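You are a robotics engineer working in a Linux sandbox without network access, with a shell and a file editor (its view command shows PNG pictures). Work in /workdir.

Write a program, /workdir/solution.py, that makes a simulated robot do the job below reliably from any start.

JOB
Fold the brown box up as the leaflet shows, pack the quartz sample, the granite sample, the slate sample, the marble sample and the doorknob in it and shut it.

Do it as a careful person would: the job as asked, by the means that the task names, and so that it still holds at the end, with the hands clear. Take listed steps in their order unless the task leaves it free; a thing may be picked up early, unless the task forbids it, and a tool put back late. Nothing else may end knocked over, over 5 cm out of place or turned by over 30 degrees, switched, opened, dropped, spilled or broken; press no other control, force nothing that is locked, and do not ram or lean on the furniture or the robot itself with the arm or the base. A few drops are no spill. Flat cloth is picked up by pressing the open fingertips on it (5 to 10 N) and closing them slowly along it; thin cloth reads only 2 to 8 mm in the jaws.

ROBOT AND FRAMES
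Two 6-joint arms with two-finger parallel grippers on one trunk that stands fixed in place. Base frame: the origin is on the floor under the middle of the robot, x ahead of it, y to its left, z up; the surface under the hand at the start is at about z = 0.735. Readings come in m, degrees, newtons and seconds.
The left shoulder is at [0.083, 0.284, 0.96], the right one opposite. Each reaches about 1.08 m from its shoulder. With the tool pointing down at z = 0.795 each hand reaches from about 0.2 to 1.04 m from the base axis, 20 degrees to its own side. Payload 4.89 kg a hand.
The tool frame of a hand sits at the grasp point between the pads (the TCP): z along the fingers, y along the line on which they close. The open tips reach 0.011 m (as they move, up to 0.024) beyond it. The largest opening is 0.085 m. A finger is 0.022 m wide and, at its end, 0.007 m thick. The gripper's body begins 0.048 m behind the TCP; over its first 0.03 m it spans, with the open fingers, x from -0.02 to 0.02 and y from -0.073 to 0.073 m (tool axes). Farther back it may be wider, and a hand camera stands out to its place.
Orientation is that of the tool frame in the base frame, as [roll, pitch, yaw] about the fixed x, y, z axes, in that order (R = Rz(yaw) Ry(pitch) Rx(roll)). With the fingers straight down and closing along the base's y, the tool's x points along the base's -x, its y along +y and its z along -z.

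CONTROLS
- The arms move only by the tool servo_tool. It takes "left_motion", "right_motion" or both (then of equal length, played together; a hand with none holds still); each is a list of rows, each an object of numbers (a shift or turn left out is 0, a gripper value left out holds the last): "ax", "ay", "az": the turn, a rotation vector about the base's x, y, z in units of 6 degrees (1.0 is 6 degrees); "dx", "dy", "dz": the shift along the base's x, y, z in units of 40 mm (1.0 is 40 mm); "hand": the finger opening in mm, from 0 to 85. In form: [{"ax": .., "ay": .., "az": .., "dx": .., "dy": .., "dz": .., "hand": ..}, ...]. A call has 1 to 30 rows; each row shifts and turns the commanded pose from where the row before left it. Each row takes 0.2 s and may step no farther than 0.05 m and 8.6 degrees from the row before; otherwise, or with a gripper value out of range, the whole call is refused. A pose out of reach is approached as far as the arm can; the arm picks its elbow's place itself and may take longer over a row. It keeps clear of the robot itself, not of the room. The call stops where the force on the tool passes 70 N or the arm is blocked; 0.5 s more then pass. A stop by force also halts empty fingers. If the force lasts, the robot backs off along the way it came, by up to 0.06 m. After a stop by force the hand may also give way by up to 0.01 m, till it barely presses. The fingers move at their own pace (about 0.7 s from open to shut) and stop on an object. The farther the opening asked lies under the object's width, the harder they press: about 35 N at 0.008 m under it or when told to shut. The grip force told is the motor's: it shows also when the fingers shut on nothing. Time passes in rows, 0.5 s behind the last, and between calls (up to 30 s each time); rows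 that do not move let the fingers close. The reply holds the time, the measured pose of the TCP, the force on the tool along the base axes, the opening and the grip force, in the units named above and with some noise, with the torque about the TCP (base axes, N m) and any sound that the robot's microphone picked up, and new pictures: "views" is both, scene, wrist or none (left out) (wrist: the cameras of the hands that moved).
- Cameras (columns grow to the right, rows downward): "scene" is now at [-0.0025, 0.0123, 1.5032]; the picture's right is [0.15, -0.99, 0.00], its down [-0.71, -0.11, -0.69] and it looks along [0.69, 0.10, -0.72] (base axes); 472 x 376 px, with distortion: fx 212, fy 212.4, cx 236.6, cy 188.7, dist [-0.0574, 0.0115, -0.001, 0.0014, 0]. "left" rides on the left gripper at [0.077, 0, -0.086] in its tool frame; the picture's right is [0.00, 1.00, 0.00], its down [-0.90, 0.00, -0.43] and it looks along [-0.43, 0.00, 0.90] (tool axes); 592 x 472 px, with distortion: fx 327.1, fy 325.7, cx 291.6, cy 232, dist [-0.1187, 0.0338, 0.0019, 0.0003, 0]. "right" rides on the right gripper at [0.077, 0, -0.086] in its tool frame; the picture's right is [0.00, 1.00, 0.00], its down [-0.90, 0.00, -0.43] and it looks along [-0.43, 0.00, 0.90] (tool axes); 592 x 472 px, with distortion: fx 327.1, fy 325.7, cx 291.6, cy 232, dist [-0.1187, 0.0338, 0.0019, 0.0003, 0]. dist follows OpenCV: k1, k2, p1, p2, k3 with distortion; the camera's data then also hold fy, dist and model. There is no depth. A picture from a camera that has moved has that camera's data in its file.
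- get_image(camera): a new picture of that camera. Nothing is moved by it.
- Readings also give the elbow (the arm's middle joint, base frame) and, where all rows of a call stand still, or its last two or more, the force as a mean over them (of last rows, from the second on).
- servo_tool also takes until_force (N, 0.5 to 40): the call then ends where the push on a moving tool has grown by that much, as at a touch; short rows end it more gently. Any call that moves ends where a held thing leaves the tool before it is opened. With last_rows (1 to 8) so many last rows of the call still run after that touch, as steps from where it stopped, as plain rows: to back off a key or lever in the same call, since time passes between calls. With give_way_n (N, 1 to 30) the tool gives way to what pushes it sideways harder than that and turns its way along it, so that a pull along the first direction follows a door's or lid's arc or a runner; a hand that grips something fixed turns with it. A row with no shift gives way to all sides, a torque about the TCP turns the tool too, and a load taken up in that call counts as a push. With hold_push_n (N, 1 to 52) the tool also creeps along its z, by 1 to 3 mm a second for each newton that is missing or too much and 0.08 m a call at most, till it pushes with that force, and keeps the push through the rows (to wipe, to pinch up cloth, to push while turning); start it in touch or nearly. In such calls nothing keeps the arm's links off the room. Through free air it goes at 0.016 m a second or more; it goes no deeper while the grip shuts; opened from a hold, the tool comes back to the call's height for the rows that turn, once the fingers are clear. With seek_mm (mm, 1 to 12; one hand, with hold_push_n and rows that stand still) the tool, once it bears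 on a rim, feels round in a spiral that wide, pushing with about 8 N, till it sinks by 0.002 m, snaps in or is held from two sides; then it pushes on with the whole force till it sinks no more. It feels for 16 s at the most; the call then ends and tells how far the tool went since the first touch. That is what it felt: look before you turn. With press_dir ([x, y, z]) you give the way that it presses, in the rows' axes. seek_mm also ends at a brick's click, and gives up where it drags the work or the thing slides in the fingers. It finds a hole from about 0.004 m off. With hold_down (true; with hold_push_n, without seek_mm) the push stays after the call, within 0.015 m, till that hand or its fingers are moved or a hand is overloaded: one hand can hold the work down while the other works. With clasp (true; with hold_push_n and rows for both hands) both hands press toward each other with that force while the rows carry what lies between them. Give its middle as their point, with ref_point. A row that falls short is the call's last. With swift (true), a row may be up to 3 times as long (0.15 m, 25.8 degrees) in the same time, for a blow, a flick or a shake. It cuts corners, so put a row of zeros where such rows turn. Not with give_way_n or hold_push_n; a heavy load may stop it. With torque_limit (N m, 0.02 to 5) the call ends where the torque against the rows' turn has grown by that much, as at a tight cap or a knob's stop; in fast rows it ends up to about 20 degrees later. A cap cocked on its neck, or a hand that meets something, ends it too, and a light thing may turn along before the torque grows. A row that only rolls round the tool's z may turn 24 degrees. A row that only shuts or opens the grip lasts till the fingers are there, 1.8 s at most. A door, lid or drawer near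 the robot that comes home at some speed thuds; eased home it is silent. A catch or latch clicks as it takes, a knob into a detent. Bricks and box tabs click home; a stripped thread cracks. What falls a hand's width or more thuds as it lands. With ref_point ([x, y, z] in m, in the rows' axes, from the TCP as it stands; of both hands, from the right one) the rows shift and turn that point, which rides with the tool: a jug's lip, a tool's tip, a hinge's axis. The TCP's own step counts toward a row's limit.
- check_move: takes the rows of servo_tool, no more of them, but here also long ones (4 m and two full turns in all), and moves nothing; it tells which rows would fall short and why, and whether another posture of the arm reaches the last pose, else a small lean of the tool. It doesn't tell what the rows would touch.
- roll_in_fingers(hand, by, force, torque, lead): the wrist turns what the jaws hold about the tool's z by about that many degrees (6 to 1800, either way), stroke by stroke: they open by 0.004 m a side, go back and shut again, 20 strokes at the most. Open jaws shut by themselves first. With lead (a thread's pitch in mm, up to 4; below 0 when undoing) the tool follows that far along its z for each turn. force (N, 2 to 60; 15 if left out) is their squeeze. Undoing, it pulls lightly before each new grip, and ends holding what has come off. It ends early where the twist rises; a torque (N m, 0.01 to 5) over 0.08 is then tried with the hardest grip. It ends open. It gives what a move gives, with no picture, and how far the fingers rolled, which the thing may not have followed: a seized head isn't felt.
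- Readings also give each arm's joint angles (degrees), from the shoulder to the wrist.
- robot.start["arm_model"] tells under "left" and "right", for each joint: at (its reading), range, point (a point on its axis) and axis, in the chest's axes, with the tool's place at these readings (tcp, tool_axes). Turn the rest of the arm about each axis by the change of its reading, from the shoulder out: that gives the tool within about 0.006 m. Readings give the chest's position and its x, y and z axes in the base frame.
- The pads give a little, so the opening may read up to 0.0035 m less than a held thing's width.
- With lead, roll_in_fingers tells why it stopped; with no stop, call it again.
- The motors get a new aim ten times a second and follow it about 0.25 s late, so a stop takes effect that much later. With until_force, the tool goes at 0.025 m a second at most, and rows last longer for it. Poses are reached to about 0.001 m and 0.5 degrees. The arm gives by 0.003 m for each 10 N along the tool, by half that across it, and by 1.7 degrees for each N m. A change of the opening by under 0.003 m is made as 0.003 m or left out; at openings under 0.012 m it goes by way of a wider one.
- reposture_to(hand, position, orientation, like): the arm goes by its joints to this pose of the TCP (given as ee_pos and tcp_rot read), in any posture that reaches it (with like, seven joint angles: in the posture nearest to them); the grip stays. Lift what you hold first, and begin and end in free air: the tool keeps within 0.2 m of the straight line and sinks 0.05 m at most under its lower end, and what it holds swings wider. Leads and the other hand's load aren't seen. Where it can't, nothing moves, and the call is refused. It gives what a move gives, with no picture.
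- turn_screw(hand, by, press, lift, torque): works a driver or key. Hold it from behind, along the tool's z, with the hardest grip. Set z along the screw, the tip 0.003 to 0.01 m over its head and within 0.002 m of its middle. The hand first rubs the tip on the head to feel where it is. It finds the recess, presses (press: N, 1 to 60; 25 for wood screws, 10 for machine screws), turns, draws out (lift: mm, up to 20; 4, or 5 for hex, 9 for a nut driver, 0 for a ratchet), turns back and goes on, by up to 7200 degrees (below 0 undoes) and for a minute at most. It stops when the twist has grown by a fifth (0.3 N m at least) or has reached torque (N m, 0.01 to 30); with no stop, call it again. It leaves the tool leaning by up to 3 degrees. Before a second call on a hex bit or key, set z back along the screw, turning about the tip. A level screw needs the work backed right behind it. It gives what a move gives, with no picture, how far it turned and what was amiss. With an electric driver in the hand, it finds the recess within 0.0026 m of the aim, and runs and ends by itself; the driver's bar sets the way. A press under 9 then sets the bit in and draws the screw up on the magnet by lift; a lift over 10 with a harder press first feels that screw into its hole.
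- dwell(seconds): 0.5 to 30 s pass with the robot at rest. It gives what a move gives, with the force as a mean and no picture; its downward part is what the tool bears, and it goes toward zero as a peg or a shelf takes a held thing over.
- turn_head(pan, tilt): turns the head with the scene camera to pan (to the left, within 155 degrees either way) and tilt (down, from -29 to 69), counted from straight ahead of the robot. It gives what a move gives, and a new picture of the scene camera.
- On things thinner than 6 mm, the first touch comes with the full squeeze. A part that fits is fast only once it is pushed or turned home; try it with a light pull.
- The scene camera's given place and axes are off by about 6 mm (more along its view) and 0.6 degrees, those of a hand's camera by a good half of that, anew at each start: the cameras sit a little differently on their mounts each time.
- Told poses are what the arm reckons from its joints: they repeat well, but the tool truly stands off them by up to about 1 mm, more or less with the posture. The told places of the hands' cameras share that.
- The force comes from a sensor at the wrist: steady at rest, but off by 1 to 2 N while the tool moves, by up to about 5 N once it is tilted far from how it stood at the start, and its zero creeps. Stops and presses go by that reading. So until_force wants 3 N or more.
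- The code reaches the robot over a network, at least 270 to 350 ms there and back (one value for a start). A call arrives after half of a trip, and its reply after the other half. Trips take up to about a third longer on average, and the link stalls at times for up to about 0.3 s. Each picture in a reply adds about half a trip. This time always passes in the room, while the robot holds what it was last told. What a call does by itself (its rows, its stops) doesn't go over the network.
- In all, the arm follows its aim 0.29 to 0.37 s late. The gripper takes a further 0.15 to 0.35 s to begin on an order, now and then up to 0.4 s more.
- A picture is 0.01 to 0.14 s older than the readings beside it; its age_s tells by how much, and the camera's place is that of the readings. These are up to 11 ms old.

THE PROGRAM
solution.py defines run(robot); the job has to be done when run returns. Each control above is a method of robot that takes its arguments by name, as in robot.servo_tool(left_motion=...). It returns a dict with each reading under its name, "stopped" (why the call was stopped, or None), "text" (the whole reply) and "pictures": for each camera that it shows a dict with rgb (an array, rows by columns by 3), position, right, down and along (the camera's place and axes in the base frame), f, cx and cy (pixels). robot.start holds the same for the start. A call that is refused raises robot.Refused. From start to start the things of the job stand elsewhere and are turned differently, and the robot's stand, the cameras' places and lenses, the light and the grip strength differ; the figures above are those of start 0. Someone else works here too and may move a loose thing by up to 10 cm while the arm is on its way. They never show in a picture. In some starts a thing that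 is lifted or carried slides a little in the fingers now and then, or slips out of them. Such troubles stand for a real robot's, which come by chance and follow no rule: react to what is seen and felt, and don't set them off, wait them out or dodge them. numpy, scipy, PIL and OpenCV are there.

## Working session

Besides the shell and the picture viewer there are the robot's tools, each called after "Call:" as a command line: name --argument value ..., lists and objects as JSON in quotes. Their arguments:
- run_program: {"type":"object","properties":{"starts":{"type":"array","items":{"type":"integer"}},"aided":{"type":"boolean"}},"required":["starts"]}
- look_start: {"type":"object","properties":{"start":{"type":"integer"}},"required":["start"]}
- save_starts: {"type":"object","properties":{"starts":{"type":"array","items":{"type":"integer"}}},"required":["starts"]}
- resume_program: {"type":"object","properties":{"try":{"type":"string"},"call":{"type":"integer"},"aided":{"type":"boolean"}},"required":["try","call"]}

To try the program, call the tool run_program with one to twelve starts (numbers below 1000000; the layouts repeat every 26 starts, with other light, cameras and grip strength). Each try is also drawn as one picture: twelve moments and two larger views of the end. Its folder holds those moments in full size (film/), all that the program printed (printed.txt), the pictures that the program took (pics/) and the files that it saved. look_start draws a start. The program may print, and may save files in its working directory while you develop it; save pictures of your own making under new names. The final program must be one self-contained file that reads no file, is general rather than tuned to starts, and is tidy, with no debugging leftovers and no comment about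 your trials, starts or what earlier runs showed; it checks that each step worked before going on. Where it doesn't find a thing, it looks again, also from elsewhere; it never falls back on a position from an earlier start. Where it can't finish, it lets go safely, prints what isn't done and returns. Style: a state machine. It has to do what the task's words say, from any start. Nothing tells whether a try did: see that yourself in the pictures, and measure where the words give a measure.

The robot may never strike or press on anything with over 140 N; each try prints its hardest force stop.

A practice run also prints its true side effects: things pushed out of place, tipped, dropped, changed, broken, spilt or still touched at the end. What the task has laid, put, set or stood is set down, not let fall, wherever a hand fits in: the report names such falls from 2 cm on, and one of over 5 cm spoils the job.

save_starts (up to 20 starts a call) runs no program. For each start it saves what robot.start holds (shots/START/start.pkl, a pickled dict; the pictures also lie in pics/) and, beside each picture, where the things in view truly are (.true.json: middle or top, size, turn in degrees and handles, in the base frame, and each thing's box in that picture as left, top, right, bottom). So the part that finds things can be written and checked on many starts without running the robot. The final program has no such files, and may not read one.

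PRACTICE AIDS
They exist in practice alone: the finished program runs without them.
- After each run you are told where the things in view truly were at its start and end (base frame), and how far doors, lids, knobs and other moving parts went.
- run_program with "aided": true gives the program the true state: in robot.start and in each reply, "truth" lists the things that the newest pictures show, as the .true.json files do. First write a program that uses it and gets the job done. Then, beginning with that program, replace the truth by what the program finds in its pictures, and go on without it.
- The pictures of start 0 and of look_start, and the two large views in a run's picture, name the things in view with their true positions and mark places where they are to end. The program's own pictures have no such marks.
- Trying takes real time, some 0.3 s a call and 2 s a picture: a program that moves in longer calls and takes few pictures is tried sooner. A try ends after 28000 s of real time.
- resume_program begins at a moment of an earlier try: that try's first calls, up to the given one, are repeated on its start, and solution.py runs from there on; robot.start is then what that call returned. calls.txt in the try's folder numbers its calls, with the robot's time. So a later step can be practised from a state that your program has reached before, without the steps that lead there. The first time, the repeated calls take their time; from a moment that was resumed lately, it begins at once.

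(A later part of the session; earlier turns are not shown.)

```bash
cd /workdir && cat dev/src/a_base.py dev/src/b_hands.py dev/src/c_vision.py
```

```text
"""Fold the flat brown box, pack the four samples and the doorknob in it and shut it.

Lengths are in millimetres and angles in degrees. Most poses are given in the box frame: its origin is on the
table under the middle of the box's base, u points away from the robot, v toward the lid and z up.

Card springs back, so every crease is bent well past its right angle while the other hand holds the work down.
After each step a hand camera measures where the box is and how its panels stand.
"""
from collections import Counter, namedtuple
import re

import cv2
import numpy as np
from scipy import ndimage, optimize
from scipy.spatial.transform import Rotation

X, Y, Z = np.eye(3)
HANDS = ('left', 'right')
TABLE_Z = 735.0


class Setback(Exception):
    """A step could not be carried out."""


def sin(angle):
    return np.sin(np.radians(angle))


def cos(angle):
    return np.cos(np.radians(angle))


def vec(*parts):
    return np.array(parts, float)


def turned(axis, angle):
    return Rotation.from_rotvec(np.asarray(axis) * np.radians(angle)).as_matrix()


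def wrapped(angle, period=360):
    return (angle + period / 2) % period - period / 2


# ------------------------------------------------------------------ the box

CARD = 3.0
WALL_TOP = 51.0
Panel = namedtuple('Panel', 'parent hinge out outline')


def both_halves(half):
    return half + [(-u, v) for u, v in reversed(half)]


def cut_pattern():
    """Each panel's parent, a point of its crease, the way it extends from there and its outline, all laid flat."""
    panels = {
        'base': Panel(None, (0, 0), (0, 1), both_halves([(76.5, -81.6), (76.5, 81.6)])),
        'front wall': Panel('base', (0, -81.6), (0, -1), both_halves([(76.5, -81.6), (76.5, -129.8)])),
        'wall top': Panel('front wall', (0, -129.8), (0, -1), both_halves([(73.5, -129.8), (73.5, -136.6)])),
        'inner wall': Panel('wall top', (0, -136.6), (0, -1), both_halves(
            [(73.5, -136.6), (70.5, -183), (58, -183), (58, -185.7), (25, -185.7), (25, -183)])),
        'back wall': Panel('base', (0, 81.6), (0, 1), both_halves([(76.5, 81.6), (76.5, 129.7)])),
        'lid': Panel('back wall', (0, 129.7), (0, 1), both_halves([(72, 129.7), (72, 282.8)])),
        'flap': Panel('lid', (0, 282.8), (0, 1), both_halves([(66.5, 282.8), (55.5, 321.5)])),
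    }
    for name, s in (('near', -1), ('far', 1)):
        side = f'{name} side'
        for panel, parent, (u, v), (du, dv), outline in (
                (side, 'base', (76.5, 0), (1, 0), [(76.5, -78.3), (124.5, -78.3), (124.5, 78.3), (76.5, 78.3)]),
                (f'{name} front ear', side, (76.5, -78.3), (0, -1),
                 [(79.5, -78.3), (79.5, -138.5), (112, -138.5), (122.5, -119), (122.5, -78.3)]),
                (f'{name} back ear', side, (76.5, 78.3), (0, 1),
                 [(79.5, 78.3), (79.5, 132.5), (112, 132.5), (122.5, 113), (122.5, 78.3)]),
                (f'{name} wing', 'lid', (72, 235), (1, 0),
                 [(72, 135), (88, 142), (102, 157), (111.5, 178), (111.5, 259), (72, 275)])):
            panels[panel] = Panel(parent, (s * u, v), (s * du, dv), [(s * a, b) for a, b in outline])
    return panels


PANELS = cut_pattern()


class Crease(namedtuple('Crease', 'point out up')):
    """A point of a crease, and the panel's direction and inner normal before it is bent."""

    def direction(self, angle):
        return self.out * cos(angle) + self.up * sin(angle)

    def normal(self, angle):
        return self.up * cos(angle) - self.out * sin(angle)

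    def back(self, angle, radius):
        """The point on the panel's outer face at this distance from the crease."""
        return self.point + radius * self.direction(angle) - CARD / 2 * self.normal(angle)

    def moved(self, shift):
        return self._replace(point=self.point + shift)


def placing(name, angles):
    """The turn and shift that take a panel from the flat pattern to where it stands, in the box frame."""
    panel = PANELS[name]
    if panel.parent is None:
        return np.eye(3), np.zeros(3)
    turn, shift = placing(panel.parent, angles)
    bend = turned(np.cross(vec(*panel.out, 0), Z), angles.get(name, 0))
    hinge = vec(*panel.hinge, CARD / 2)
    return turn @ bend, shift + turn @ (hinge - bend @ hinge)


def crease_of(name, angles=None):
    panel = PANELS[name]
    turn, shift = placing(panel.parent, angles or {})
    return Crease(turn @ vec(*panel.hinge, CARD / 2) + shift, turn @ vec(*panel.out, 0), turn @ Z)


class Frame(namedtuple('Frame', 'x y yaw')):
    """A frame that lies on the table."""

    @property
    def axes(self):
        return turned(Z, self.yaw)

    def to_base(self, points):
        return np.asarray(points) @ self.axes.T + vec(self.x, self.y, TABLE_Z)

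    def from_base(self, points):
        return (np.asarray(points) - vec(self.x, self.y, TABLE_Z)) @ self.axes


# ------------------------------------------------------------------ the hands

Pose = namedtuple('Pose', 'tip axes opening', defaults=[0])
DOWN = turned(Y, 180)
STILL = {'dx': 0.0}
FINGER_HALF_WIDTH = 11.0
FINGER_HALF_THICKNESS = 7.0
GIVE = 0.45                 # how far the arm yields to a sideways push, per newton
SHUT_FINGERS = np.array([(x, side * np.interp(depth, [0, 25, 60], [6.5, 7.5, 28]), -depth)
                         for x in (-FINGER_HALF_WIDTH, FINGER_HALF_WIDTH) for side in (-1, 1) for depth in range(50)])


def leaning(right=0, back=0, yaw=0):
    """Fingers down, the wrist leaning to the right (-v) and back toward the robot (-u); yaw turns all of it."""
    return turned(Z, yaw) @ turned(Y, -back) @ turned(X, right) @ DOWN


def finger_reach(opening):
    """How far the fingertips reach beyond the TCP: they swing on an arc."""
    return np.sqrt(57.5 ** 2 - (min(opening, 85) / 2 - 5.5) ** 2) - 33


def finger_at(point, axes, opening, side):
    """The pose that puts the tip of one finger (on side +-1 of the tool's y) at this point."""
    return Pose(point - side * opening / 2 * axes[:, 1], axes, opening)


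def shifted(pose, u=0, v=0, z=0):
    return pose._replace(tip=pose.tip + vec(u, v, z))


def at_height(pose, z):
    return pose._replace(tip=vec(*pose.tip[:2], z))


class Hands:
    """Moves the fingertips along paths that are given in a frame on the table."""

    def __init__(self, robot):
        self.robot, self.reply, self.frame = robot, robot.start, Frame(0, 0, 0)
        self.aim, self.told_opening, self.heard = {}, {}, []
        for hand in HANDS:
            self.aim[hand] = self.tcp(hand)
            self.told_opening[hand] = min(round(self.opening(hand)), 85)

    def call(self, control, **arguments):
        self.reply = getattr(self.robot, control)(**arguments)
        for line in self.reply['text'].splitlines():
            if line.startswith('heard'):
                self.heard += re.findall(r'click|thud', line)
        return self.reply

    def tcp(self, hand):
        axes = Rotation.from_euler('xyz', self.reply[hand + '_tcp_rot'], degrees=True).as_matrix()
        return 1000 * np.array(self.reply[hand + '_ee_pos']), axes

    def opening(self, hand):
        return 1000 * self.reply[hand + '_opening']

    def force(self, hand):
        return np.array(self.reply[hand + '_ft_force']) @ self.frame.axes

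    def pose(self, hand):
        """Where the hand is, with the opening that it was last told."""
        position, axes = self.tcp(hand)
        opening = self.told_opening[hand]
        tip = self.frame.from_base(position + finger_reach(opening) * axes[:, 2])
        return Pose(tip, self.frame.axes.T @ axes, opening)

    def target(self, pose):
        axes = self.frame.axes @ pose.axes
        return self.frame.to_base(pose.tip) - finger_reach(pose.opening) * axes[:, 2], axes

    def rows(self, paths, step, turn):
        """Rows that take the hands through their paths in step, and the row at which each waypoint is reached."""
        legs = {}
        for hand, path in paths.items():
            stops = [self.aim[hand]] + [self.target(pose) for pose in path]
            legs[hand] = [(b[0] - a[0], Rotation.from_matrix(b[1] @ a[1].T).as_rotvec(degrees=True))
                          for a, b in zip(stops, stops[1:])]
        counts = np.max([[max(1, np.linalg.norm(shift) / step, np.linalg.norm(spin) / turn) for shift, spin in leg]
                         for leg in legs.values()], axis=0)
        counts = np.ceil(counts).astype(int)
        rows = {hand: [] for hand in paths}
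        for hand, path in paths.items():
            opening = self.told_opening[hand]
            for pose, (shift, spin), count in zip(path, legs[hand], counts):
                row = dict(zip(('dx', 'dy', 'dz', 'ax', 'ay', 'az'), (np.r_[shift / 40, spin / 6] / count).tolist()))
                first = row if pose.opening == opening else dict(row, hand=float(pose.opening))
                rows[hand] += [first] + [row] * (count - 1)
                opening = pose.opening
        return rows, np.cumsum(counts)

    def play(self, rows, options):
        """Returns None if all rows ran, else the number of the row in which the robot stopped."""
        total = len(next(iter(rows.values())))
        for first in range(0, total, 30):
            motions = {hand + '_motion': part[first:first + 30] for hand, part in rows.items()}
            stopped = self.call('servo_tool', **motions, **options)['stopped']
            if stopped:
                row = re.search(r'row (\d+)', stopped)
                return first + (int(row.group(1)) if row else 1)
        return None

    def move(self, step=45, turn=8, rest=0, carrying=False, options=None, **paths):
        """Runs through the hands' waypoints; returns False if a touch or the loss of the load ended it early."""
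        options = options or {}
        for _ in range(4):
            rows, ends = self.rows(paths, step, turn)
            stop = self.play({hand: part + [STILL] * rest for hand, part in rows.items()}, options)
            if stop is None:
                for hand, path in paths.items():
                    self.arrive(hand, path[-1])
                return True
            leg = min(np.searchsorted(ends, stop), len(ends) - 1)
            for hand, path in paths.items():
                self.aim[hand], self.told_opening[hand] = self.tcp(hand), path[leg].opening
            if 'held thing' not in self.reply['stopped']:
                if 'until_force' in options:
                    return False
                raise Setback(self.reply['stopped'])
            if carrying:
                return False
            paths = {hand: path[leg:] for hand, path in paths.items()}
        raise Setback('the move is stopped again and again')

    def arrive(self, hand, pose):
        self.told_opening[hand] = pose.opening
        self.aim[hand] = self.target(pose)
        miss = np.linalg.norm(self.aim[hand][0] - self.tcp(hand)[0])
        if miss > 18 + GIVE * np.linalg.norm(self.force(hand)):
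            self.aim[hand] = self.tcp(hand)
            raise Setback(f'the {hand} hand fell short by {miss:.0f} mm')

    def go(self, hand, *path, **how):
        return self.move(**{hand: path}, **how)

    def settle(self, hand, *path, **how):
        """A move that ends at rest in free air, where the aim can be set right after a press."""
        self.go(hand, *path, rest=1, **how)
        if np.linalg.norm(self.aim[hand][0] - self.tcp(hand)[0]) > 1.5:
            self.aim[hand] = self.tcp(hand)

    def rise(self, hand, height):
        pose = self.pose(hand)
        self.settle(hand, at_height(pose, max(pose.tip[2], height)))

    def grip(self, hand, opening):
        self.call('servo_tool', **{hand + '_motion': [{'hand': float(opening)}]})
        self.told_opening[hand] = opening
        return self.opening(hand)

    def wait(self, seconds):
        if seconds:
            self.call('dwell', seconds=seconds)

    def hold_down(self, hand, newtons=35):
        """Presses down from just above the card and keeps pressing until this hand moves again."""
        self.call('servo_tool', **{hand + '_motion': [STILL] * 6},
                  hold_push_n=newtons, hold_down=True, press_dir=[0, 0, -1])
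        self.aim[hand] = self.tcp(hand)
        if self.force(hand)[2] < 0.7 * newtons:
            raise Setback(f'the {hand} hand does not bear on the card')

    def drag(self, goal, **presses):
        """Presses the fingertips on the card below them and slides it along until the frame lies at the goal."""
        start, change = np.array(self.frame), np.subtract(goal, self.frame)
        count = int(np.clip(max(np.hypot(*change[:2]) / 7, abs(change[2]) / 1.5), 3, 22))
        stops = [Frame(*(start + share * change)) for share in np.linspace(0, 1, count + 1)[1:]]
        paths = {hand: [pose._replace(tip=self.frame.from_base(stop.to_base(pose.tip)),
                                      axes=self.frame.axes.T @ stop.axes @ pose.axes) for stop in stops]
                 for hand, pose in presses.items()}
        rows, _ = self.rows(paths, 45, 8)
        self.call('servo_tool', **{hand + '_motion': [STILL] * 6 + rows[hand] + [STILL] * 2 for hand in rows},
                  hold_push_n=10, press_dir=[0, 0, -1])
        self.frame = goal
        for hand in presses:
            self.aim[hand] = self.tcp(hand)

    def picture(self, hand):
        return self.robot.get_image(camera=hand)['pictures'][hand]


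# ------------------------------------------------------------------ seeing

Size = namedtuple('Size', 'length width height')
Thing = namedtuple('Thing', 'centre yaw')
THINGS = {'granite sample': Size(56, 36, 20), 'marble sample': Size(56, 36, 20), 'quartz sample': Size(56, 36, 20),
          'slate sample': Size(56, 36, 20), 'doorknob': Size(32, 32, 22)}


class View:
    def __init__(self, hands, hand):
        self.hand = hand
        self.picture = hands.picture(hand)


class Eyes:
    def __init__(self):
        self.frame, self.angles = None, dict.fromkeys(PANELS, 0.0)
```

```bash
cd /workdir && cat dev/src/d_moves.py
```

```text
# ------------------------------------------------------------------ ways to bend card

def reach_of(name):
    """How far a panel extends from its crease."""
    panel = PANELS[name]
    return max(np.subtract(corner, panel.hinge) @ panel.out for corner in panel.outline)


def astride(crease, lean):
    """Tool axes with the jaws across a crease and the wrist leaning outward, and the side of the outer finger."""
    side = np.sign(crease.out @ (X + Y))
    return leaning(right=-side * lean, yaw=-90 if abs(crease.out @ X) > 0.5 else 0), side


def peel(hands, crease, length, lift=38, push=13):
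    """Starts a panel that lies flat on the table: a left fingertip presses on its cut edge and carries it up."""
    axes, side = astride(crease, 7)

    def pose(angle, radius, z):
        return finger_at(crease.back(angle, radius) + z * Z, axes, 40, side)

    hands.go('left', pose(0, length + 7, 70), pose(0, length + 7, 5), rest=3)
    unloaded = hands.force('left')
    z, radius = -0.7, length - 4
    hands.go('left', pose(0, length + 6, z), step=3.5, rest=3)
    z += np.clip(0.3 * ((hands.force('left') - unloaded)[2] - 1.5), -0.5, 2)
    for _ in range(3):
        hands.go('left', pose(0, radius, z), step=3.5, rest=3)
        missing = push - (hands.force('left') - unloaded) @ crease.out
        if missing < 2:
            break
        radius -= min(4, GIVE * missing)
    hands.go('left', *[pose(angle, radius, z) for angle in np.linspace(0, lift, 7)[1:]], step=5, rest=2)
    carried = (hands.force('left') - unloaded) @ crease.out > 4
    hands.go('left', pose(0, length + 7, length * sin(lift)), step=15)
    return carried


def bend_over(hands, crease, length, start, top, seconds, lean, bite=10, opening=24, pinch=0):
    """The left hand's outer finger takes a panel by its edge and bends it over."""
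    axes, side = astride(crease, lean)

    def pose(angle, clear=0):
        if angle < 90 - lean:
            point = crease.back(angle, length + clear - np.interp(angle, [20, 50], [pinch, 0])) + bite * axes[:, 2]
        else:
            point = crease.back(angle, length - bite)
        return finger_at(point, axes, opening, side)

    outside = pose(start, clear=9 + pinch)
    hands.go('left', at_height(outside, max(hands.pose('left').tip[2], 30)), rest=3)
    hands.go('left', outside, step=20)
    hands.go('left', *map(pose, np.linspace(start, top, 17)), step=10, rest=2)
    hands.wait(seconds)
    away = finger_at(crease.point + length * crease.out + (length + 25) * Z, axes, opening, side)
    hands.go('left', *map(pose, np.linspace(top, min(top - 65, 70), 6)), away, step=20)


def bend_near_side(hands, start, top, seconds):
    """The shut right hand comes up under the side that overhangs the table and bends it over."""
    crease = crease_of('near side').moved(-40 * Y)

    def pose(angle):
        axes = leaning(back=np.interp(angle, [90, 160], [50, 20]))
        return Pose(crease.back(angle, 36) + FINGER_HALF_WIDTH * axes[:, 0], axes)

    hands.go('right', shifted(pose(start), u=-22, z=90), shifted(pose(start), u=-22))
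    hands.go('right', *map(pose, np.linspace(start, top, 17)), step=12, rest=2)
    hands.wait(seconds)
    hands.go('right', *map(pose, np.linspace(top, 75, 5)[1:]), shifted(pose(75), u=-10, z=50), step=20)


def pushing(crease, angle, radius, axes, length, span):
    """The pose at which the shut fingers just touch a panel's outer face; span is its extent in z or v."""
    direction, normal = crease.direction(angle), crease.normal(angle)
    along = np.abs(np.cross(crease.out, crease.up))
    hull = SHUT_FINGERS @ axes.T
    outward, sideways = radius + hull @ direction, hull @ along
    behind = (outward > 0) & (outward < length) & (sideways > span[0]) & (sideways < span[1])
    return Pose(crease.back(angle, radius) - (hull @ normal)[behind].max() * normal, axes)


def sweep(hands, hand, pose, start, top, leave, seconds=0, step=12):
    """Comes down outside a standing panel, pushes it round to top and leaves upward from the angle leave."""
    hands.go(hand, at_height(pose(start), 85), pose(start))
    hands.go(hand, *map(pose, np.linspace(start, top, int((top - start) / 13) + 2)[1:]), step=step, rest=3)
    hands.wait(seconds)
    back = np.linspace(top, leave, int((top - leave) / 22) + 2)[1:]
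    hands.go(hand, *map(pose, back), at_height(pose(leave), 85), step=20)


def bend_ear(hands, name, start, top, seconds=0):
    """Folds an ear in from its standing side."""
    hand, axes, radius = ('right', leaning(30, 15), 38) if 'front' in name else ('left', leaning(-30), 34)
    crease = crease_of(name, {PANELS[name].parent: 90}).moved(24 * Z)
    sweep(hands, hand, lambda angle: pushing(crease, angle, radius, axes, 57, (-21, 22)), start, top, 60, seconds)


def nudge_side(hands, name, top):
    """Pushes a side that sagged outward back upright."""
    crease = crease_of(name).moved(-50 * Y)
    sweep(hands, 'right', lambda angle: pushing(crease, angle, 36, leaning(30, 15), 48, (-40, 40)),
          65, top, 70, step=6)


def raise_front_wall(hands, top):
    """The shut right hand lifts the front wall by the part of the inner wall that overhangs the table."""
    crease, axes = crease_of('front wall').moved(-60 * X), leaning(back=50)

    def pose(angle):
        point = crease.back(angle, 85) - FINGER_HALF_THICKNESS * sin(max(angle, 0)) * crease.normal(angle)
        return Pose(point + FINGER_HALF_WIDTH * axes[:, 0], axes)

    hands.go('right', shifted(pose(-11), u=-35, z=100), shifted(pose(-11), u=-35))
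    hands.go('right', *map(pose, np.linspace(-11, top, 12)), step=16, rest=2)
    out = shifted(pose(0.4 * top), u=-35)
    hands.go('right', *map(pose, np.linspace(top, 0.4 * top, 5)[1:]), out, shifted(out, z=50), step=20)


ROLL_U = -15.0
WALL_V = -78.3              # the middle of the doubled front wall


def roll_front_wall(hands):
    """One right finger stands the front wall up, the other rolls the inner wall down, then both pinch them.

    Returns the thickness of what was pinched.
    """
    def behind(wall, top, lean):
        crease = crease_of('wall top', {'front wall': wall}).moved(ROLL_U * X)
        clear = max(0, FINGER_HALF_THICKNESS * sin(wall + top + lean))
        return finger_at(crease.back(top, 33) - clear * crease.normal(top), leaning(lean), 46, 1)

    def astride_wall(lean, z, opening):
        return finger_at(vec(ROLL_U, -83.1, z), leaning(lean), opening, -1)

    start = behind(30, 8, 28)
    hands.go('right', shifted(start, v=-25, z=80), shifted(start, v=-25), behind(36, 10, 30))
    hands.go('right', behind(55, 12, 40), behind(72, 18, 50), behind(85, 28, 55), astride_wall(55, 36, 46), step=12)
    for lean, z, opening in ((45, 30, 46), (35, 25, 46), (22, 22, 46), (10, 22, 36), (0, 5, 36), (0, 5, 24)):
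        hands.go('right', astride_wall(lean, z, opening), step=5, turn=4, rest=2)
        if hands.force('right')[2] > 25:
            break
    else:
        hands.go('right', Pose(vec(ROLL_U, WALL_V + 1, 5), DOWN), step=2, rest=6)
    pinched = hands.opening('right')
    hands.go('right', hands.pose('right')._replace(opening=30), rest=5)
    hands.rise('right', 70)
    return pinched


def press_front_wall(hands, u):
    """Presses on the wall's top to send its tabs home."""
    above = Pose(vec(u, WALL_V, 62), DOWN)
    hands.go('right', at_height(above, 70), above, rest=3)
    hands.go('right', at_height(above, WALL_TOP - 4), step=3, rest=3)
    hands.rise('right', 75)


def under_lid(wall, lid, u, radius):
    """The shut left hand behind the lid's end, for these angles of back wall and lid."""
    lean, bite = 50, 15
    axes, crease = leaning(-lean), crease_of('lid', {'back wall': wall}).moved(u * X)
    edge = crease.back(lid, radius)
    tip = edge + bite * (axes[:, 2] if wall + lid < 90 - lean else -crease.direction(lid))
    return Pose(tip + FINGER_HALF_THICKNESS * np.clip((180 - wall - lid - lean) / 15, -1, 1) * axes[:, 1], axes)


def raise_back_wall(hands, top):
    """Swings back wall and lid up by the wing that overhangs the table, and lets them sink back."""
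    def pose(wall):
        return under_lid(wall, 0, -92, 141.7)

    hands.go('left', shifted(pose(-2), v=30, z=90), shifted(pose(-2), v=25))
    hands.go('left', *map(pose, np.linspace(-2, top, 13)), step=18, rest=2)
    hands.go('left', *map(pose, (80, 65, 50, 35, 25)), shifted(pose(25), v=70), step=30)


def over_corner(lid, radius=56, back=0):
    """The open left hand with one finger behind the back wall and the other on the lid."""
    opening = 70
    point = crease_of('lid', {'back wall': 90}).back(lid, radius)
    axes = leaning(-np.degrees(np.arccos((83.1 - point[1]) / opening)))
    return finger_at(point - back * axes[:, 2], axes, opening, -1)


def swing_lid_over(hands, wall):
    """Stands the back wall up and creases the lid, so that both stay leaning over the box."""
    start = max(8, wall - 19)
    low = under_lid(start, 0, 0, 153.1)
    hands.go('left', shifted(low, v=40, z=90), shifted(low, v=30))
    hands.go('left', *[under_lid(angle, 0, 0, 153.1) for angle in np.linspace(start, 90, 9)],
             *[under_lid(90, angle, 0, 153.1) for angle in (10, 20, 30, 40, 50, 60, 68)], step=18, rest=2)
    hands.go('left', *[under_lid(90, angle, 0, 153.1) for angle in (55, 40, 25, 10)], over_corner(40, back=90),
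             step=25)


def tuck_lid(hands):
    """The left hand brings the lid down while the right one pushes its flap in past the front wall."""
    def at_flap(v, z):
        return Pose(vec(0, v, z) - FINGER_HALF_THICKNESS * leaning(15)[:, 1], leaning(15))

    hands.move(left=[over_corner(40, back=90)], right=[at_flap(-150, 120)])
    hands.move(left=[over_corner(40, back=30), over_corner(40), over_corner(53), over_corner(66)],
               right=[at_flap(-135, 110), at_flap(-125, 85), at_flap(-125, 85), at_flap(-110, 80)], step=10, rest=2)
    hands.go('right', at_flap(-88, 79), at_flap(-75, 69), at_flap(-60, 62), step=5, rest=2)
    hands.move(left=[over_corner(74)], right=[at_flap(-61, 58)], step=4, turn=2, rest=2)
    hands.move(left=[over_corner(80, 58)], right=[at_flap(-66, 57)], step=4, turn=2, rest=2)
    hands.go('right', at_flap(-95, 62), at_flap(-110, 100), step=10)
    hands.go('left', over_corner(91, 62), step=4, turn=2, rest=2)
    hands.go('left', over_corner(91, 62, back=80), step=10)


def press_lid(hands):
    above = Pose(vec(0, -55, 100), leaning(20))
    hands.go('right', above, at_height(above, 62))
    hands.go('right', at_height(above, WALL_TOP - 1), step=3, rest=2)
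    hands.go('right', above, step=10)
```

```bash
cd /workdir && cat dev/src/e_job.py
```

```text
# ------------------------------------------------------------------ the job

SIDES = ('near side', 'far side')
FRONT_EARS = ('near front ear', 'far front ear')
BACK_EARS = ('near back ear', 'far back ear')
WINGS = ('near wing', 'far wing')
SET_SHARE = 0.55            # the share of a bend that the card keeps
OVERHANG_X = 46.0           # the base's middle lies this far from the table's edge while the box is folded
SAMPLE_PLACES = ((-31, -37), (31, -37), (-31, 15), (31, 15))
KNOB_PLACE = (0, 55)

OVER_BLANK = Pose(vec(0, 60, 240), leaning(back=1))
OVER_FRONT = Pose(vec(15, -100, 185), leaning(12))
OVER_BACK = Pose(vec(15, 125, 185), leaning(-12))
OVER_LID = Pose(vec(10, 285, 185), leaning(-15))
OVER_TRAY = Pose(vec(15, -30, 185), leaning(8))
LEFT_ASIDE = Pose(vec(0, 370, 150), DOWN)


class Job:
    """The state machine. A state does one step, checks it and returns the name of the next state."""

    STEPS = {
        'survey': 'find the box and the things to pack',
        'place_blank': 'slide the flat box to the edge of the table',
        'calibrate': 'measure the flat box closely',
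        'fold_far_side': 'fold the far side up',
        'fold_near_side': 'fold the near side up',
        'fold_front_ears': 'fold the front ears in',
        'square_sides': 'square the sides',
        'raise_front': 'raise the front wall',
        'lock_front': 'roll the inner wall in and lock it',
        'shift_box': 'slide the box over to the things',
        'fold_back_ears': 'fold the back ears in',
        'raise_back': 'raise the back wall',
        'hold_lid': 'lay the lid back',
        'fold_wings': 'fold the wings in',
        'fold_flap': 'fold the flap in',
        'free_lid': 'let go of the lid',
        'pack': 'pack the samples and the doorknob',
        'swing_lid': 'swing the lid over',
        'shut_lid': 'shut the lid',
        'slide_back': 'slide the box back from the edge',
    }
    MOST_VISITS = {'pack': 16}

    def __init__(self, robot):
        self.hands, self.eyes = Hands(robot), Eyes()
        self.visits = Counter()
        self.holder = None
        self.edge = None
        self.things, self.packed = {}, {}
        self.bent_to = {}

    def run(self, state='survey'):
        while state != 'done':
            self.visits[state] += 1
            if self.visits[state] > self.MOST_VISITS.get(state, 4):
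                return self.give_up(state)
            try:
                state = getattr(self, state)()
            except (Setback, self.hands.robot.Refused) as trouble:
                print(f'Could not {self.STEPS[state]}: {trouble}')
                self.back_off()
        print('The box is folded, packed and shut.')

    def back_off(self):
        """Lifts each hand that is not holding the work down clear of it."""
        for hand in HANDS:
            if hand != self.holder:
                try:
                    self.hands.rise(hand, 110)
                except Setback as trouble:
                    print(f'Could not lift the {hand} hand: {trouble}')

    def give_up(self, state):
        self.holder = None
        self.back_off()
        steps = list(self.STEPS)
        print('Not done: ' + '; '.join(self.STEPS[step] for step in steps[steps.index(state):]) + '.')

    # ---- looking and holding

    def view(self, hand, pose=None):
        if pose:
            self.hands.settle(hand, pose)
        return View(self.hands, hand)

    def look(self, hand, pose, *names, lid_only=False):
        """Measures the box's place and the named panels' angles, from farther off if need be."""
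        for rise in (0, 70):
            if self.eyes.track(self.view(hand, shifted(pose, z=rise)), names, lid_only):
                self.hands.frame = self.eyes.frame
                return self.eyes.angles
        raise Setback('the box is not to be seen')

    def hold(self, hand, u, v, axes, height=75):
        if self.holder != hand:
            self.let_go()
            self.hands.go(hand, Pose(vec(u, v, height), axes), Pose(vec(u, v, 8), axes))
            self.hands.hold_down(hand)
            self.holder = hand

    def let_go(self, height=75):
        if self.holder:
            hand, self.holder = self.holder, None
            self.hands.rise(hand, height)

    def next_bend(self, name, first, wanted, most):
        """How far to bend a panel: as far as first, and on later tries by what it has fallen short."""
        if name in self.bent_to:
            first = self.bent_to[name] + max(0, wanted - self.eyes.angles[name]) / SET_SHARE
        self.bent_to[name] = min(first, most)
        return self.bent_to[name]

    def fold_off_table(self, name, crease, top, seconds, lean, bite):
        """Bends a panel over with the left hand, peeling it off the table first if it still lies there."""
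        length, rest = reach_of(name), self.eyes.angles[name]
        if rest < 15 and not any(peel(self.hands, crease, length, push=push) for push in (15, 19)):
            self.bent_to.pop(name)
            return
        start = max(np.degrees(np.arcsin((bite + 4) / length)), min(rest - 15, 60))
        bend_over(self.hands, crease, length, start, top, seconds, lean, bite)
        self.eyes.angles[name] = SET_SHARE * top

    # ---- getting ready

    def survey(self):
        """Finds the flat box, the table's edge and the things."""
        hands, eyes = self.hands, self.eyes
        for x, y in ((None, None), (720, 220), (640, 120), (800, 300)):
            view = self.view('left', x and Pose(hands.frame.from_base(vec(x, y, TABLE_Z + 330)), leaning(back=8)))
            if eyes.find_blank(view):
                self.edge = eyes.table_edge(view)
                if self.edge:
                    break
        else:
            raise Setback('no flat box is to be seen on the table')
        self.find_things(THINGS)
        return 'place_blank'

    def find_things(self, names):
        """Looks over the table to the right of the box until all the named things have been seen."""
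        missing = set(names)
        for du, dv in ((0, 0), (-60, 110), (0, -120), (-110, -20)):
            spot = vec(self.edge + 165 + du, self.eyes.frame.y - (190 if self.packing else 290) + dv, TABLE_Z + 235)
            axes = self.hands.frame.axes.T @ leaning(back=14)
            found = self.eyes.things(self.view('right', Pose(self.hands.frame.from_base(spot), axes, 85)))
            self.things.update(found)
            missing -= set(found)
            if not missing:
                return
        raise Setback('not found: ' + ', '.join(sorted(missing)))

    @property
    def packing(self):
        return self.visits['free_lid'] > 0

    def things_reach_to(self):
        return max(thing.centre[1] for thing in self.things.values())

    def place_blank(self):
        """Drags the flat box square to the table's edge, so that its near panels can be reached from below."""
        hands = self.hands
        goal = Frame(self.edge + OVERHANG_X, self.things_reach_to() + 250, 0)
        hands.frame = self.eyes.frame
        left, right = Pose(vec(10, 205, 7), leaning(-8, 8)), Pose(vec(10, -105, 7), leaning(20, 18))
        hands.move(left=[at_height(left, 90), left], right=[at_height(right, 90), right])
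        hands.drag(goal._replace(x=goal.x - 2), left=left, right=right)
        hands.rise('left', 60)
        hands.settle('right', at_height(right, 60), shifted(right, v=-150, z=150))
        view = self.view('left', OVER_BLANK)
        if not self.eyes.find_blank(view):
            return 'survey'
        hands.frame = frame = self.eyes.frame
        placed = abs(frame.x - goal.x) < 7 and abs(frame.y - goal.y) < 15 and abs(frame.yaw) < 2.5
        return 'calibrate' if placed else 'place_blank'

    def calibrate(self):
        """Views of the flat box with each hand turned two ways tell how the cameras sit and where the box is."""
        views = [self.view('left', OVER_BLANK), self.view('left', Pose(vec(0, 70, 220), leaning(yaw=-90)))]
        self.hands.go('left', Pose(vec(90, 200, 170), leaning(yaw=-90), 40))
        views += [self.view('right', Pose(vec(0, -70, 220), leaning(yaw=90))),
                  self.view('right', Pose(vec(5, -60, 205), leaning(14, 6)))]
        if not self.eyes.calibrate(views):
            return 'survey'
        self.hands.frame = self.eyes.frame
        return 'fold_far_side'

    # ---- folding, in the leaflet's order

    def fold_far_side(self):
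        self.hold('right', -18, -30, leaning(40))
        top = self.next_bend('far side', 165, 91, 174)
        self.fold_off_table('far side', crease_of('far side').moved(30 * Y), top, 8, lean=10, bite=12)
        angles = self.look('left', Pose(vec(30, 90, 185), leaning(yaw=-90), 24), 'far side')
        return 'fold_near_side' if angles['far side'] > 85 else 'fold_far_side'

    def fold_near_side(self):
        hands = self.hands
        if self.holder != 'left':
            self.let_go()
            hands.move(right=[Pose(vec(-140, -60, 100), leaning(back=50))], left=[Pose(vec(20, 60, 110), leaning(-35))])
            self.hold('left', 10, 40, leaning(-35))
        top = self.next_bend('near side', 167, 91, 174)
        bend_near_side(hands, min(self.eyes.angles['near side'] - 22, 60), top, 8)
        self.eyes.angles['near side'] = 90
        angles = self.look('right', OVER_FRONT, *SIDES, *FRONT_EARS)
        return 'fold_front_ears' if angles['near side'] > 85 else 'fold_near_side'

    def fold_ears(self, names, first, wanted, least):
        for name in names:
            if self.eyes.angles[name] < least:
                top = self.next_bend(name, first, wanted, 175)
                bend_ear(self.hands, name, min(self.eyes.angles[name] - 17, 55), top, 3 * (top == 175))
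                self.eyes.angles[name] = wanted

    def fold_front_ears(self):
        self.fold_ears(FRONT_EARS, 160, 83, 75)
        angles = self.look('right', OVER_FRONT, *SIDES, *FRONT_EARS)
        return 'square_sides' if min(angles[name] for name in FRONT_EARS) >= 75 else 'fold_front_ears'

    def square_sides(self):
        """Folding the ears pulls the sides outward, and then the ears stand too high for the wall top."""
        for name in reversed(SIDES):
            if self.eyes.angles[name] < 88:
                nudge_side(self.hands, name, 93 + 4 * self.visits['square_sides'])
        angles = self.look('right', OVER_FRONT, *SIDES, *FRONT_EARS)
        square = min(angles[name] for name in SIDES) > 87.5 - self.visits['square_sides']
        return 'raise_front' if square else 'square_sides'

    def raise_front(self):
        raise_front_wall(self.hands, 85)
        self.eyes.angles['front wall'] = 48
        angles = self.look('right', OVER_FRONT, 'front wall')
        return 'lock_front' if angles['front wall'] > 36 else 'raise_front'

    def lock_front(self):
        hands = self.hands
        hands.heard.clear()
        if not 7.5 < roll_front_wall(hands) < 11:
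            return 'lock_front'
        for u in (ROLL_U, 40, -40):
            press_front_wall(hands, u)
            if hands.heard.count('click') >= 2:
                break
        self.eyes.angles.update({'front wall': 90, 'wall top': 81, 'inner wall': 98},
                                **dict.fromkeys(SIDES + FRONT_EARS, 90))
        angles = self.look('right', OVER_FRONT, 'front wall')
        return 'shift_box' if angles['front wall'] > 84 else 'lock_front'

    def shift_box(self):
        """Draws the box toward the things by its front wall, so that the right hand can reach the lid."""
        hands = self.hands
        goal = Frame(self.edge + OVERHANG_X, self.things_reach_to() + 155, 0)
        pinch = Pose(vec(ROLL_U, WALL_V, 15), DOWN, 30)
        hands.go('right', at_height(pinch, 80), pinch)
        hands.go('right', pinch._replace(opening=0), rest=6)
        self.let_go(100)
        hands.frame = self.eyes.frame = goal
        hands.go('right', pinch._replace(opening=0), step=12, rest=2)
        hands.go('right', pinch, rest=5)
        hands.rise('right', 90)
        self.look('left', OVER_BACK, *BACK_EARS)
        frame = hands.frame
        return 'fold_back_ears' if np.hypot(frame.x - goal.x, frame.y - goal.y) < 12 else 'shift_box'

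    def fold_back_ears(self):
        self.hold('right', 0, 5, leaning(22), height=95)
        self.fold_ears(BACK_EARS, 174, 92, 84)
        angles = self.look('left', OVER_BACK, *BACK_EARS)
        return 'raise_back' if min(angles[name] for name in BACK_EARS) >= 84 else 'fold_back_ears'

    def raise_back(self):
        raise_back_wall(self.hands, 97)
        self.hands.rise('left', 150)
        self.eyes.angles['back wall'] = 34
        angles = self.look('left', shifted(OVER_LID, v=30, z=50), 'back wall')
        return 'hold_lid' if angles['back wall'] > 22 else 'raise_back'

    def hold_lid(self):
        """The right hand presses the lid down on the table; the light tray rocks up behind it."""
        hands, axes = self.hands, leaning(35, 10)
        self.let_go(110)
        hands.move(left=[LEFT_ASIDE], right=[Pose(vec(0, 120, 190), axes)])
        hands.go('right', Pose(vec(0, 175, 140), axes))
        hands.go('right', Pose(vec(0, 190, 60), axes), Pose(vec(0, 190, 10), axes), step=15)
        hands.hold_down('right')
        self.holder = 'right'
        self.look('left', OVER_LID, lid_only=True)
        return 'fold_wings'

    def fold_wings(self):
        hands, angles = self.hands, self.eyes.angles
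        if angles['near wing'] < 88:
            hands.go('left', Pose(vec(-110, 260, 110), leaning(yaw=-90), 40))
            start = max(0, min(angles['near wing'] - 15, 50))
            bend_over(hands, crease_of('near wing'), reach_of('near wing'), start, 178,
                      2 + 3 * ('near wing' in self.bent_to), lean=22, opening=40, pinch=4)
            angles['near wing'], self.bent_to['near wing'] = 96, 178
        if angles['far wing'] < 88:
            hands.rise('left', 110)
            hands.go('left', Pose(vec(110, 260, 110), leaning(yaw=-90), 40))
            seconds = 2 + 3 * ('far wing' in self.bent_to)
            self.fold_off_table('far wing', crease_of('far wing'), self.next_bend('far wing', 178, 96, 178), seconds,
                                lean=12, bite=10)
        hands.rise('left', 110)
        self.look('left', OVER_LID, *WINGS, lid_only=True)
        return 'fold_flap' if min(angles[name] for name in WINGS) >= 88 else 'fold_wings'

    def fold_flap(self):
        """The flap is left short of square: pressing on the inner wall, it is what keeps the lid shut."""
        self.fold_off_table('flap', crease_of('flap'), self.next_bend('flap', 130, 66, 150), 0, lean=12, bite=10)
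        self.hands.rise('left', 110)
        angles = self.look('left', OVER_LID, 'flap', lid_only=True)
        return 'free_lid' if angles['flap'] > 58 else 'fold_flap'

    def free_lid(self):
        hands = self.hands
        hands.go('left', LEFT_ASIDE)
        if self.holder:
            self.holder, pose = None, hands.pose('right')
            hands.settle('right', shifted(pose, v=-10, z=50), shifted(pose, v=-60, z=130), step=20)
        self.look('right', OVER_TRAY, 'back wall')
        return 'pack'

    # ---- packing

    def pack(self):
        """Packs one thing for each visit; when none is left, counts what lies in the box."""
        left_out = [name for name in THINGS if name not in self.packed]
        if not left_out:
            self.look('right', OVER_TRAY, 'back wall')
            return 'swing_lid'
        name = left_out[0]
        taken = set(self.packed.values())
        place = KNOB_PLACE if name == 'doorknob' else next(spot for spot in SAMPLE_PLACES if spot not in taken)
        if self.pick(name) and self.put(name, place):
            self.packed[name] = place
        return 'pack'

    def grip_pose(self, name, u, v, bottom, yaw, opening):
        axes = leaning(back=18 if name == 'doorknob' else 10, yaw=yaw)
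        return Pose(vec(u, v, bottom + 6) + 7 * axes[:, 2] * (1, 1, 0), axes, opening)

    def pick(self, name):
        hands, width = self.hands, THINGS[name].width

        def grip():
            thing = self.things[name]
            u, v, z = hands.frame.from_base(thing.centre)
            yaw = 0 if name == 'doorknob' else wrapped(thing.yaw - hands.frame.yaw, 180)
            return self.grip_pose(name, u, v, z - THINGS[name].height / 2, yaw, width + 18)

        hands.rise('right', 85)
        above = grip()
        found = self.eyes.things(self.view('right', above._replace(tip=above.tip - 105 * above.axes[:, 2])))
        if name not in found:
            self.find_things([name])
            return False
        self.things[name] = found[name]
        hands.go('right', shifted(grip(), z=28))
        hands.go('right', grip(), step=10, rest=1)
        if abs(hands.grip('right', width - 10) - width) > 4:
            hands.grip('right', width + 18)
            return False
        return True

    def set_down(self, pose, lowest):
        """Lowers the held thing until it touches; returns where the hand then is."""
        self.hands.go('right', at_height(pose, lowest), step=3, options={'until_force': 4})
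        return self.hands.pose('right')

    def put(self, name, place):
        hands, width = self.hands, THINGS[name].width
        start = hands.pose('right')
        u, v = place
        goal = self.grip_pose(name, u, max(v, -19), CARD, 90 if name == 'doorknob' else 0, start.opening)
        path = [at_height(start, 42), goal._replace(tip=vec((start.tip[0] + u) / 2, -135, 66))] \
            if start.tip[1] < -135 else [at_height(start, 66)]
        hands.go('right', *path, at_height(goal, 66), shifted(goal, z=13), step=20, carrying=True)
        if hands.opening('right') < width - 5:
            hands.grip('right', width + 18)
            return False
        pose = self.set_down(goal, 3)
        hands.go('right', pose._replace(opening=width + 8), rest=4)
        if v < -19:
            hands.go('right', at_height(hands.pose('right'), 17), rest=1)
            hands.grip('right', width - 10)
            pose = shifted(hands.pose('right'), z=3)
            hands.go('right', pose, shifted(pose, v=v + 19), step=6)
            pose = self.set_down(shifted(pose, v=v + 19), 12)
            hands.go('right', pose._replace(opening=width + 6), rest=4)
        hands.go('right', at_height(hands.pose('right'), 85), step=20)
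        return True

    # ---- shutting

    def swing_lid(self):
        self.hands.go('right', Pose(vec(15, -170, 185), leaning(25)))
        swing_lid_over(self.hands, self.eyes.angles['back wall'])
        self.eyes.angles.update({'back wall': 51, 'lid': 34})
        angles = self.look('right', Pose(vec(15, -170, 200), leaning(25)), 'back wall', 'lid')
        return 'shut_lid' if angles['lid'] > 20 else 'swing_lid'

    def lid_is_shut(self):
        self.eyes.angles.update({'back wall': 88, 'lid': 92, 'flap': 87})
        angles = self.look('right', OVER_TRAY, 'lid')
        return angles['back wall'] + angles['lid'] > 176

    def shut_lid(self):
        tuck_lid(self.hands)
        press_lid(self.hands)
        self.hands.go('left', Pose(vec(0, 260, 170), leaning(-15), 70))
        return 'slide_back' if self.lid_is_shut() else 'shut_lid'

    def slide_back(self):
        """Pushes the shut box by its near side until it stands wholly on the table."""
        hands = self.hands
        push = Pose(vec(-78 - FINGER_HALF_WIDTH, 0, 16), leaning(back=15), 85)
        travel = self.edge + 90 - hands.frame.x
        hands.go('right', shifted(push, u=-20, z=70), shifted(push, u=-20))
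        hands.go('right', shifted(push, u=travel), step=8)
        hands.go('right', shifted(push, u=travel - 20), shifted(push, u=travel - 20, z=70))
        hands.frame = self.eyes.frame = hands.frame._replace(x=hands.frame.x + travel)
        if not self.lid_is_shut():
            return 'shut_lid'
        return 'done' if hands.frame.x > self.edge + 77 else 'slide_back'


def run(robot):
    Job(robot).run()
```

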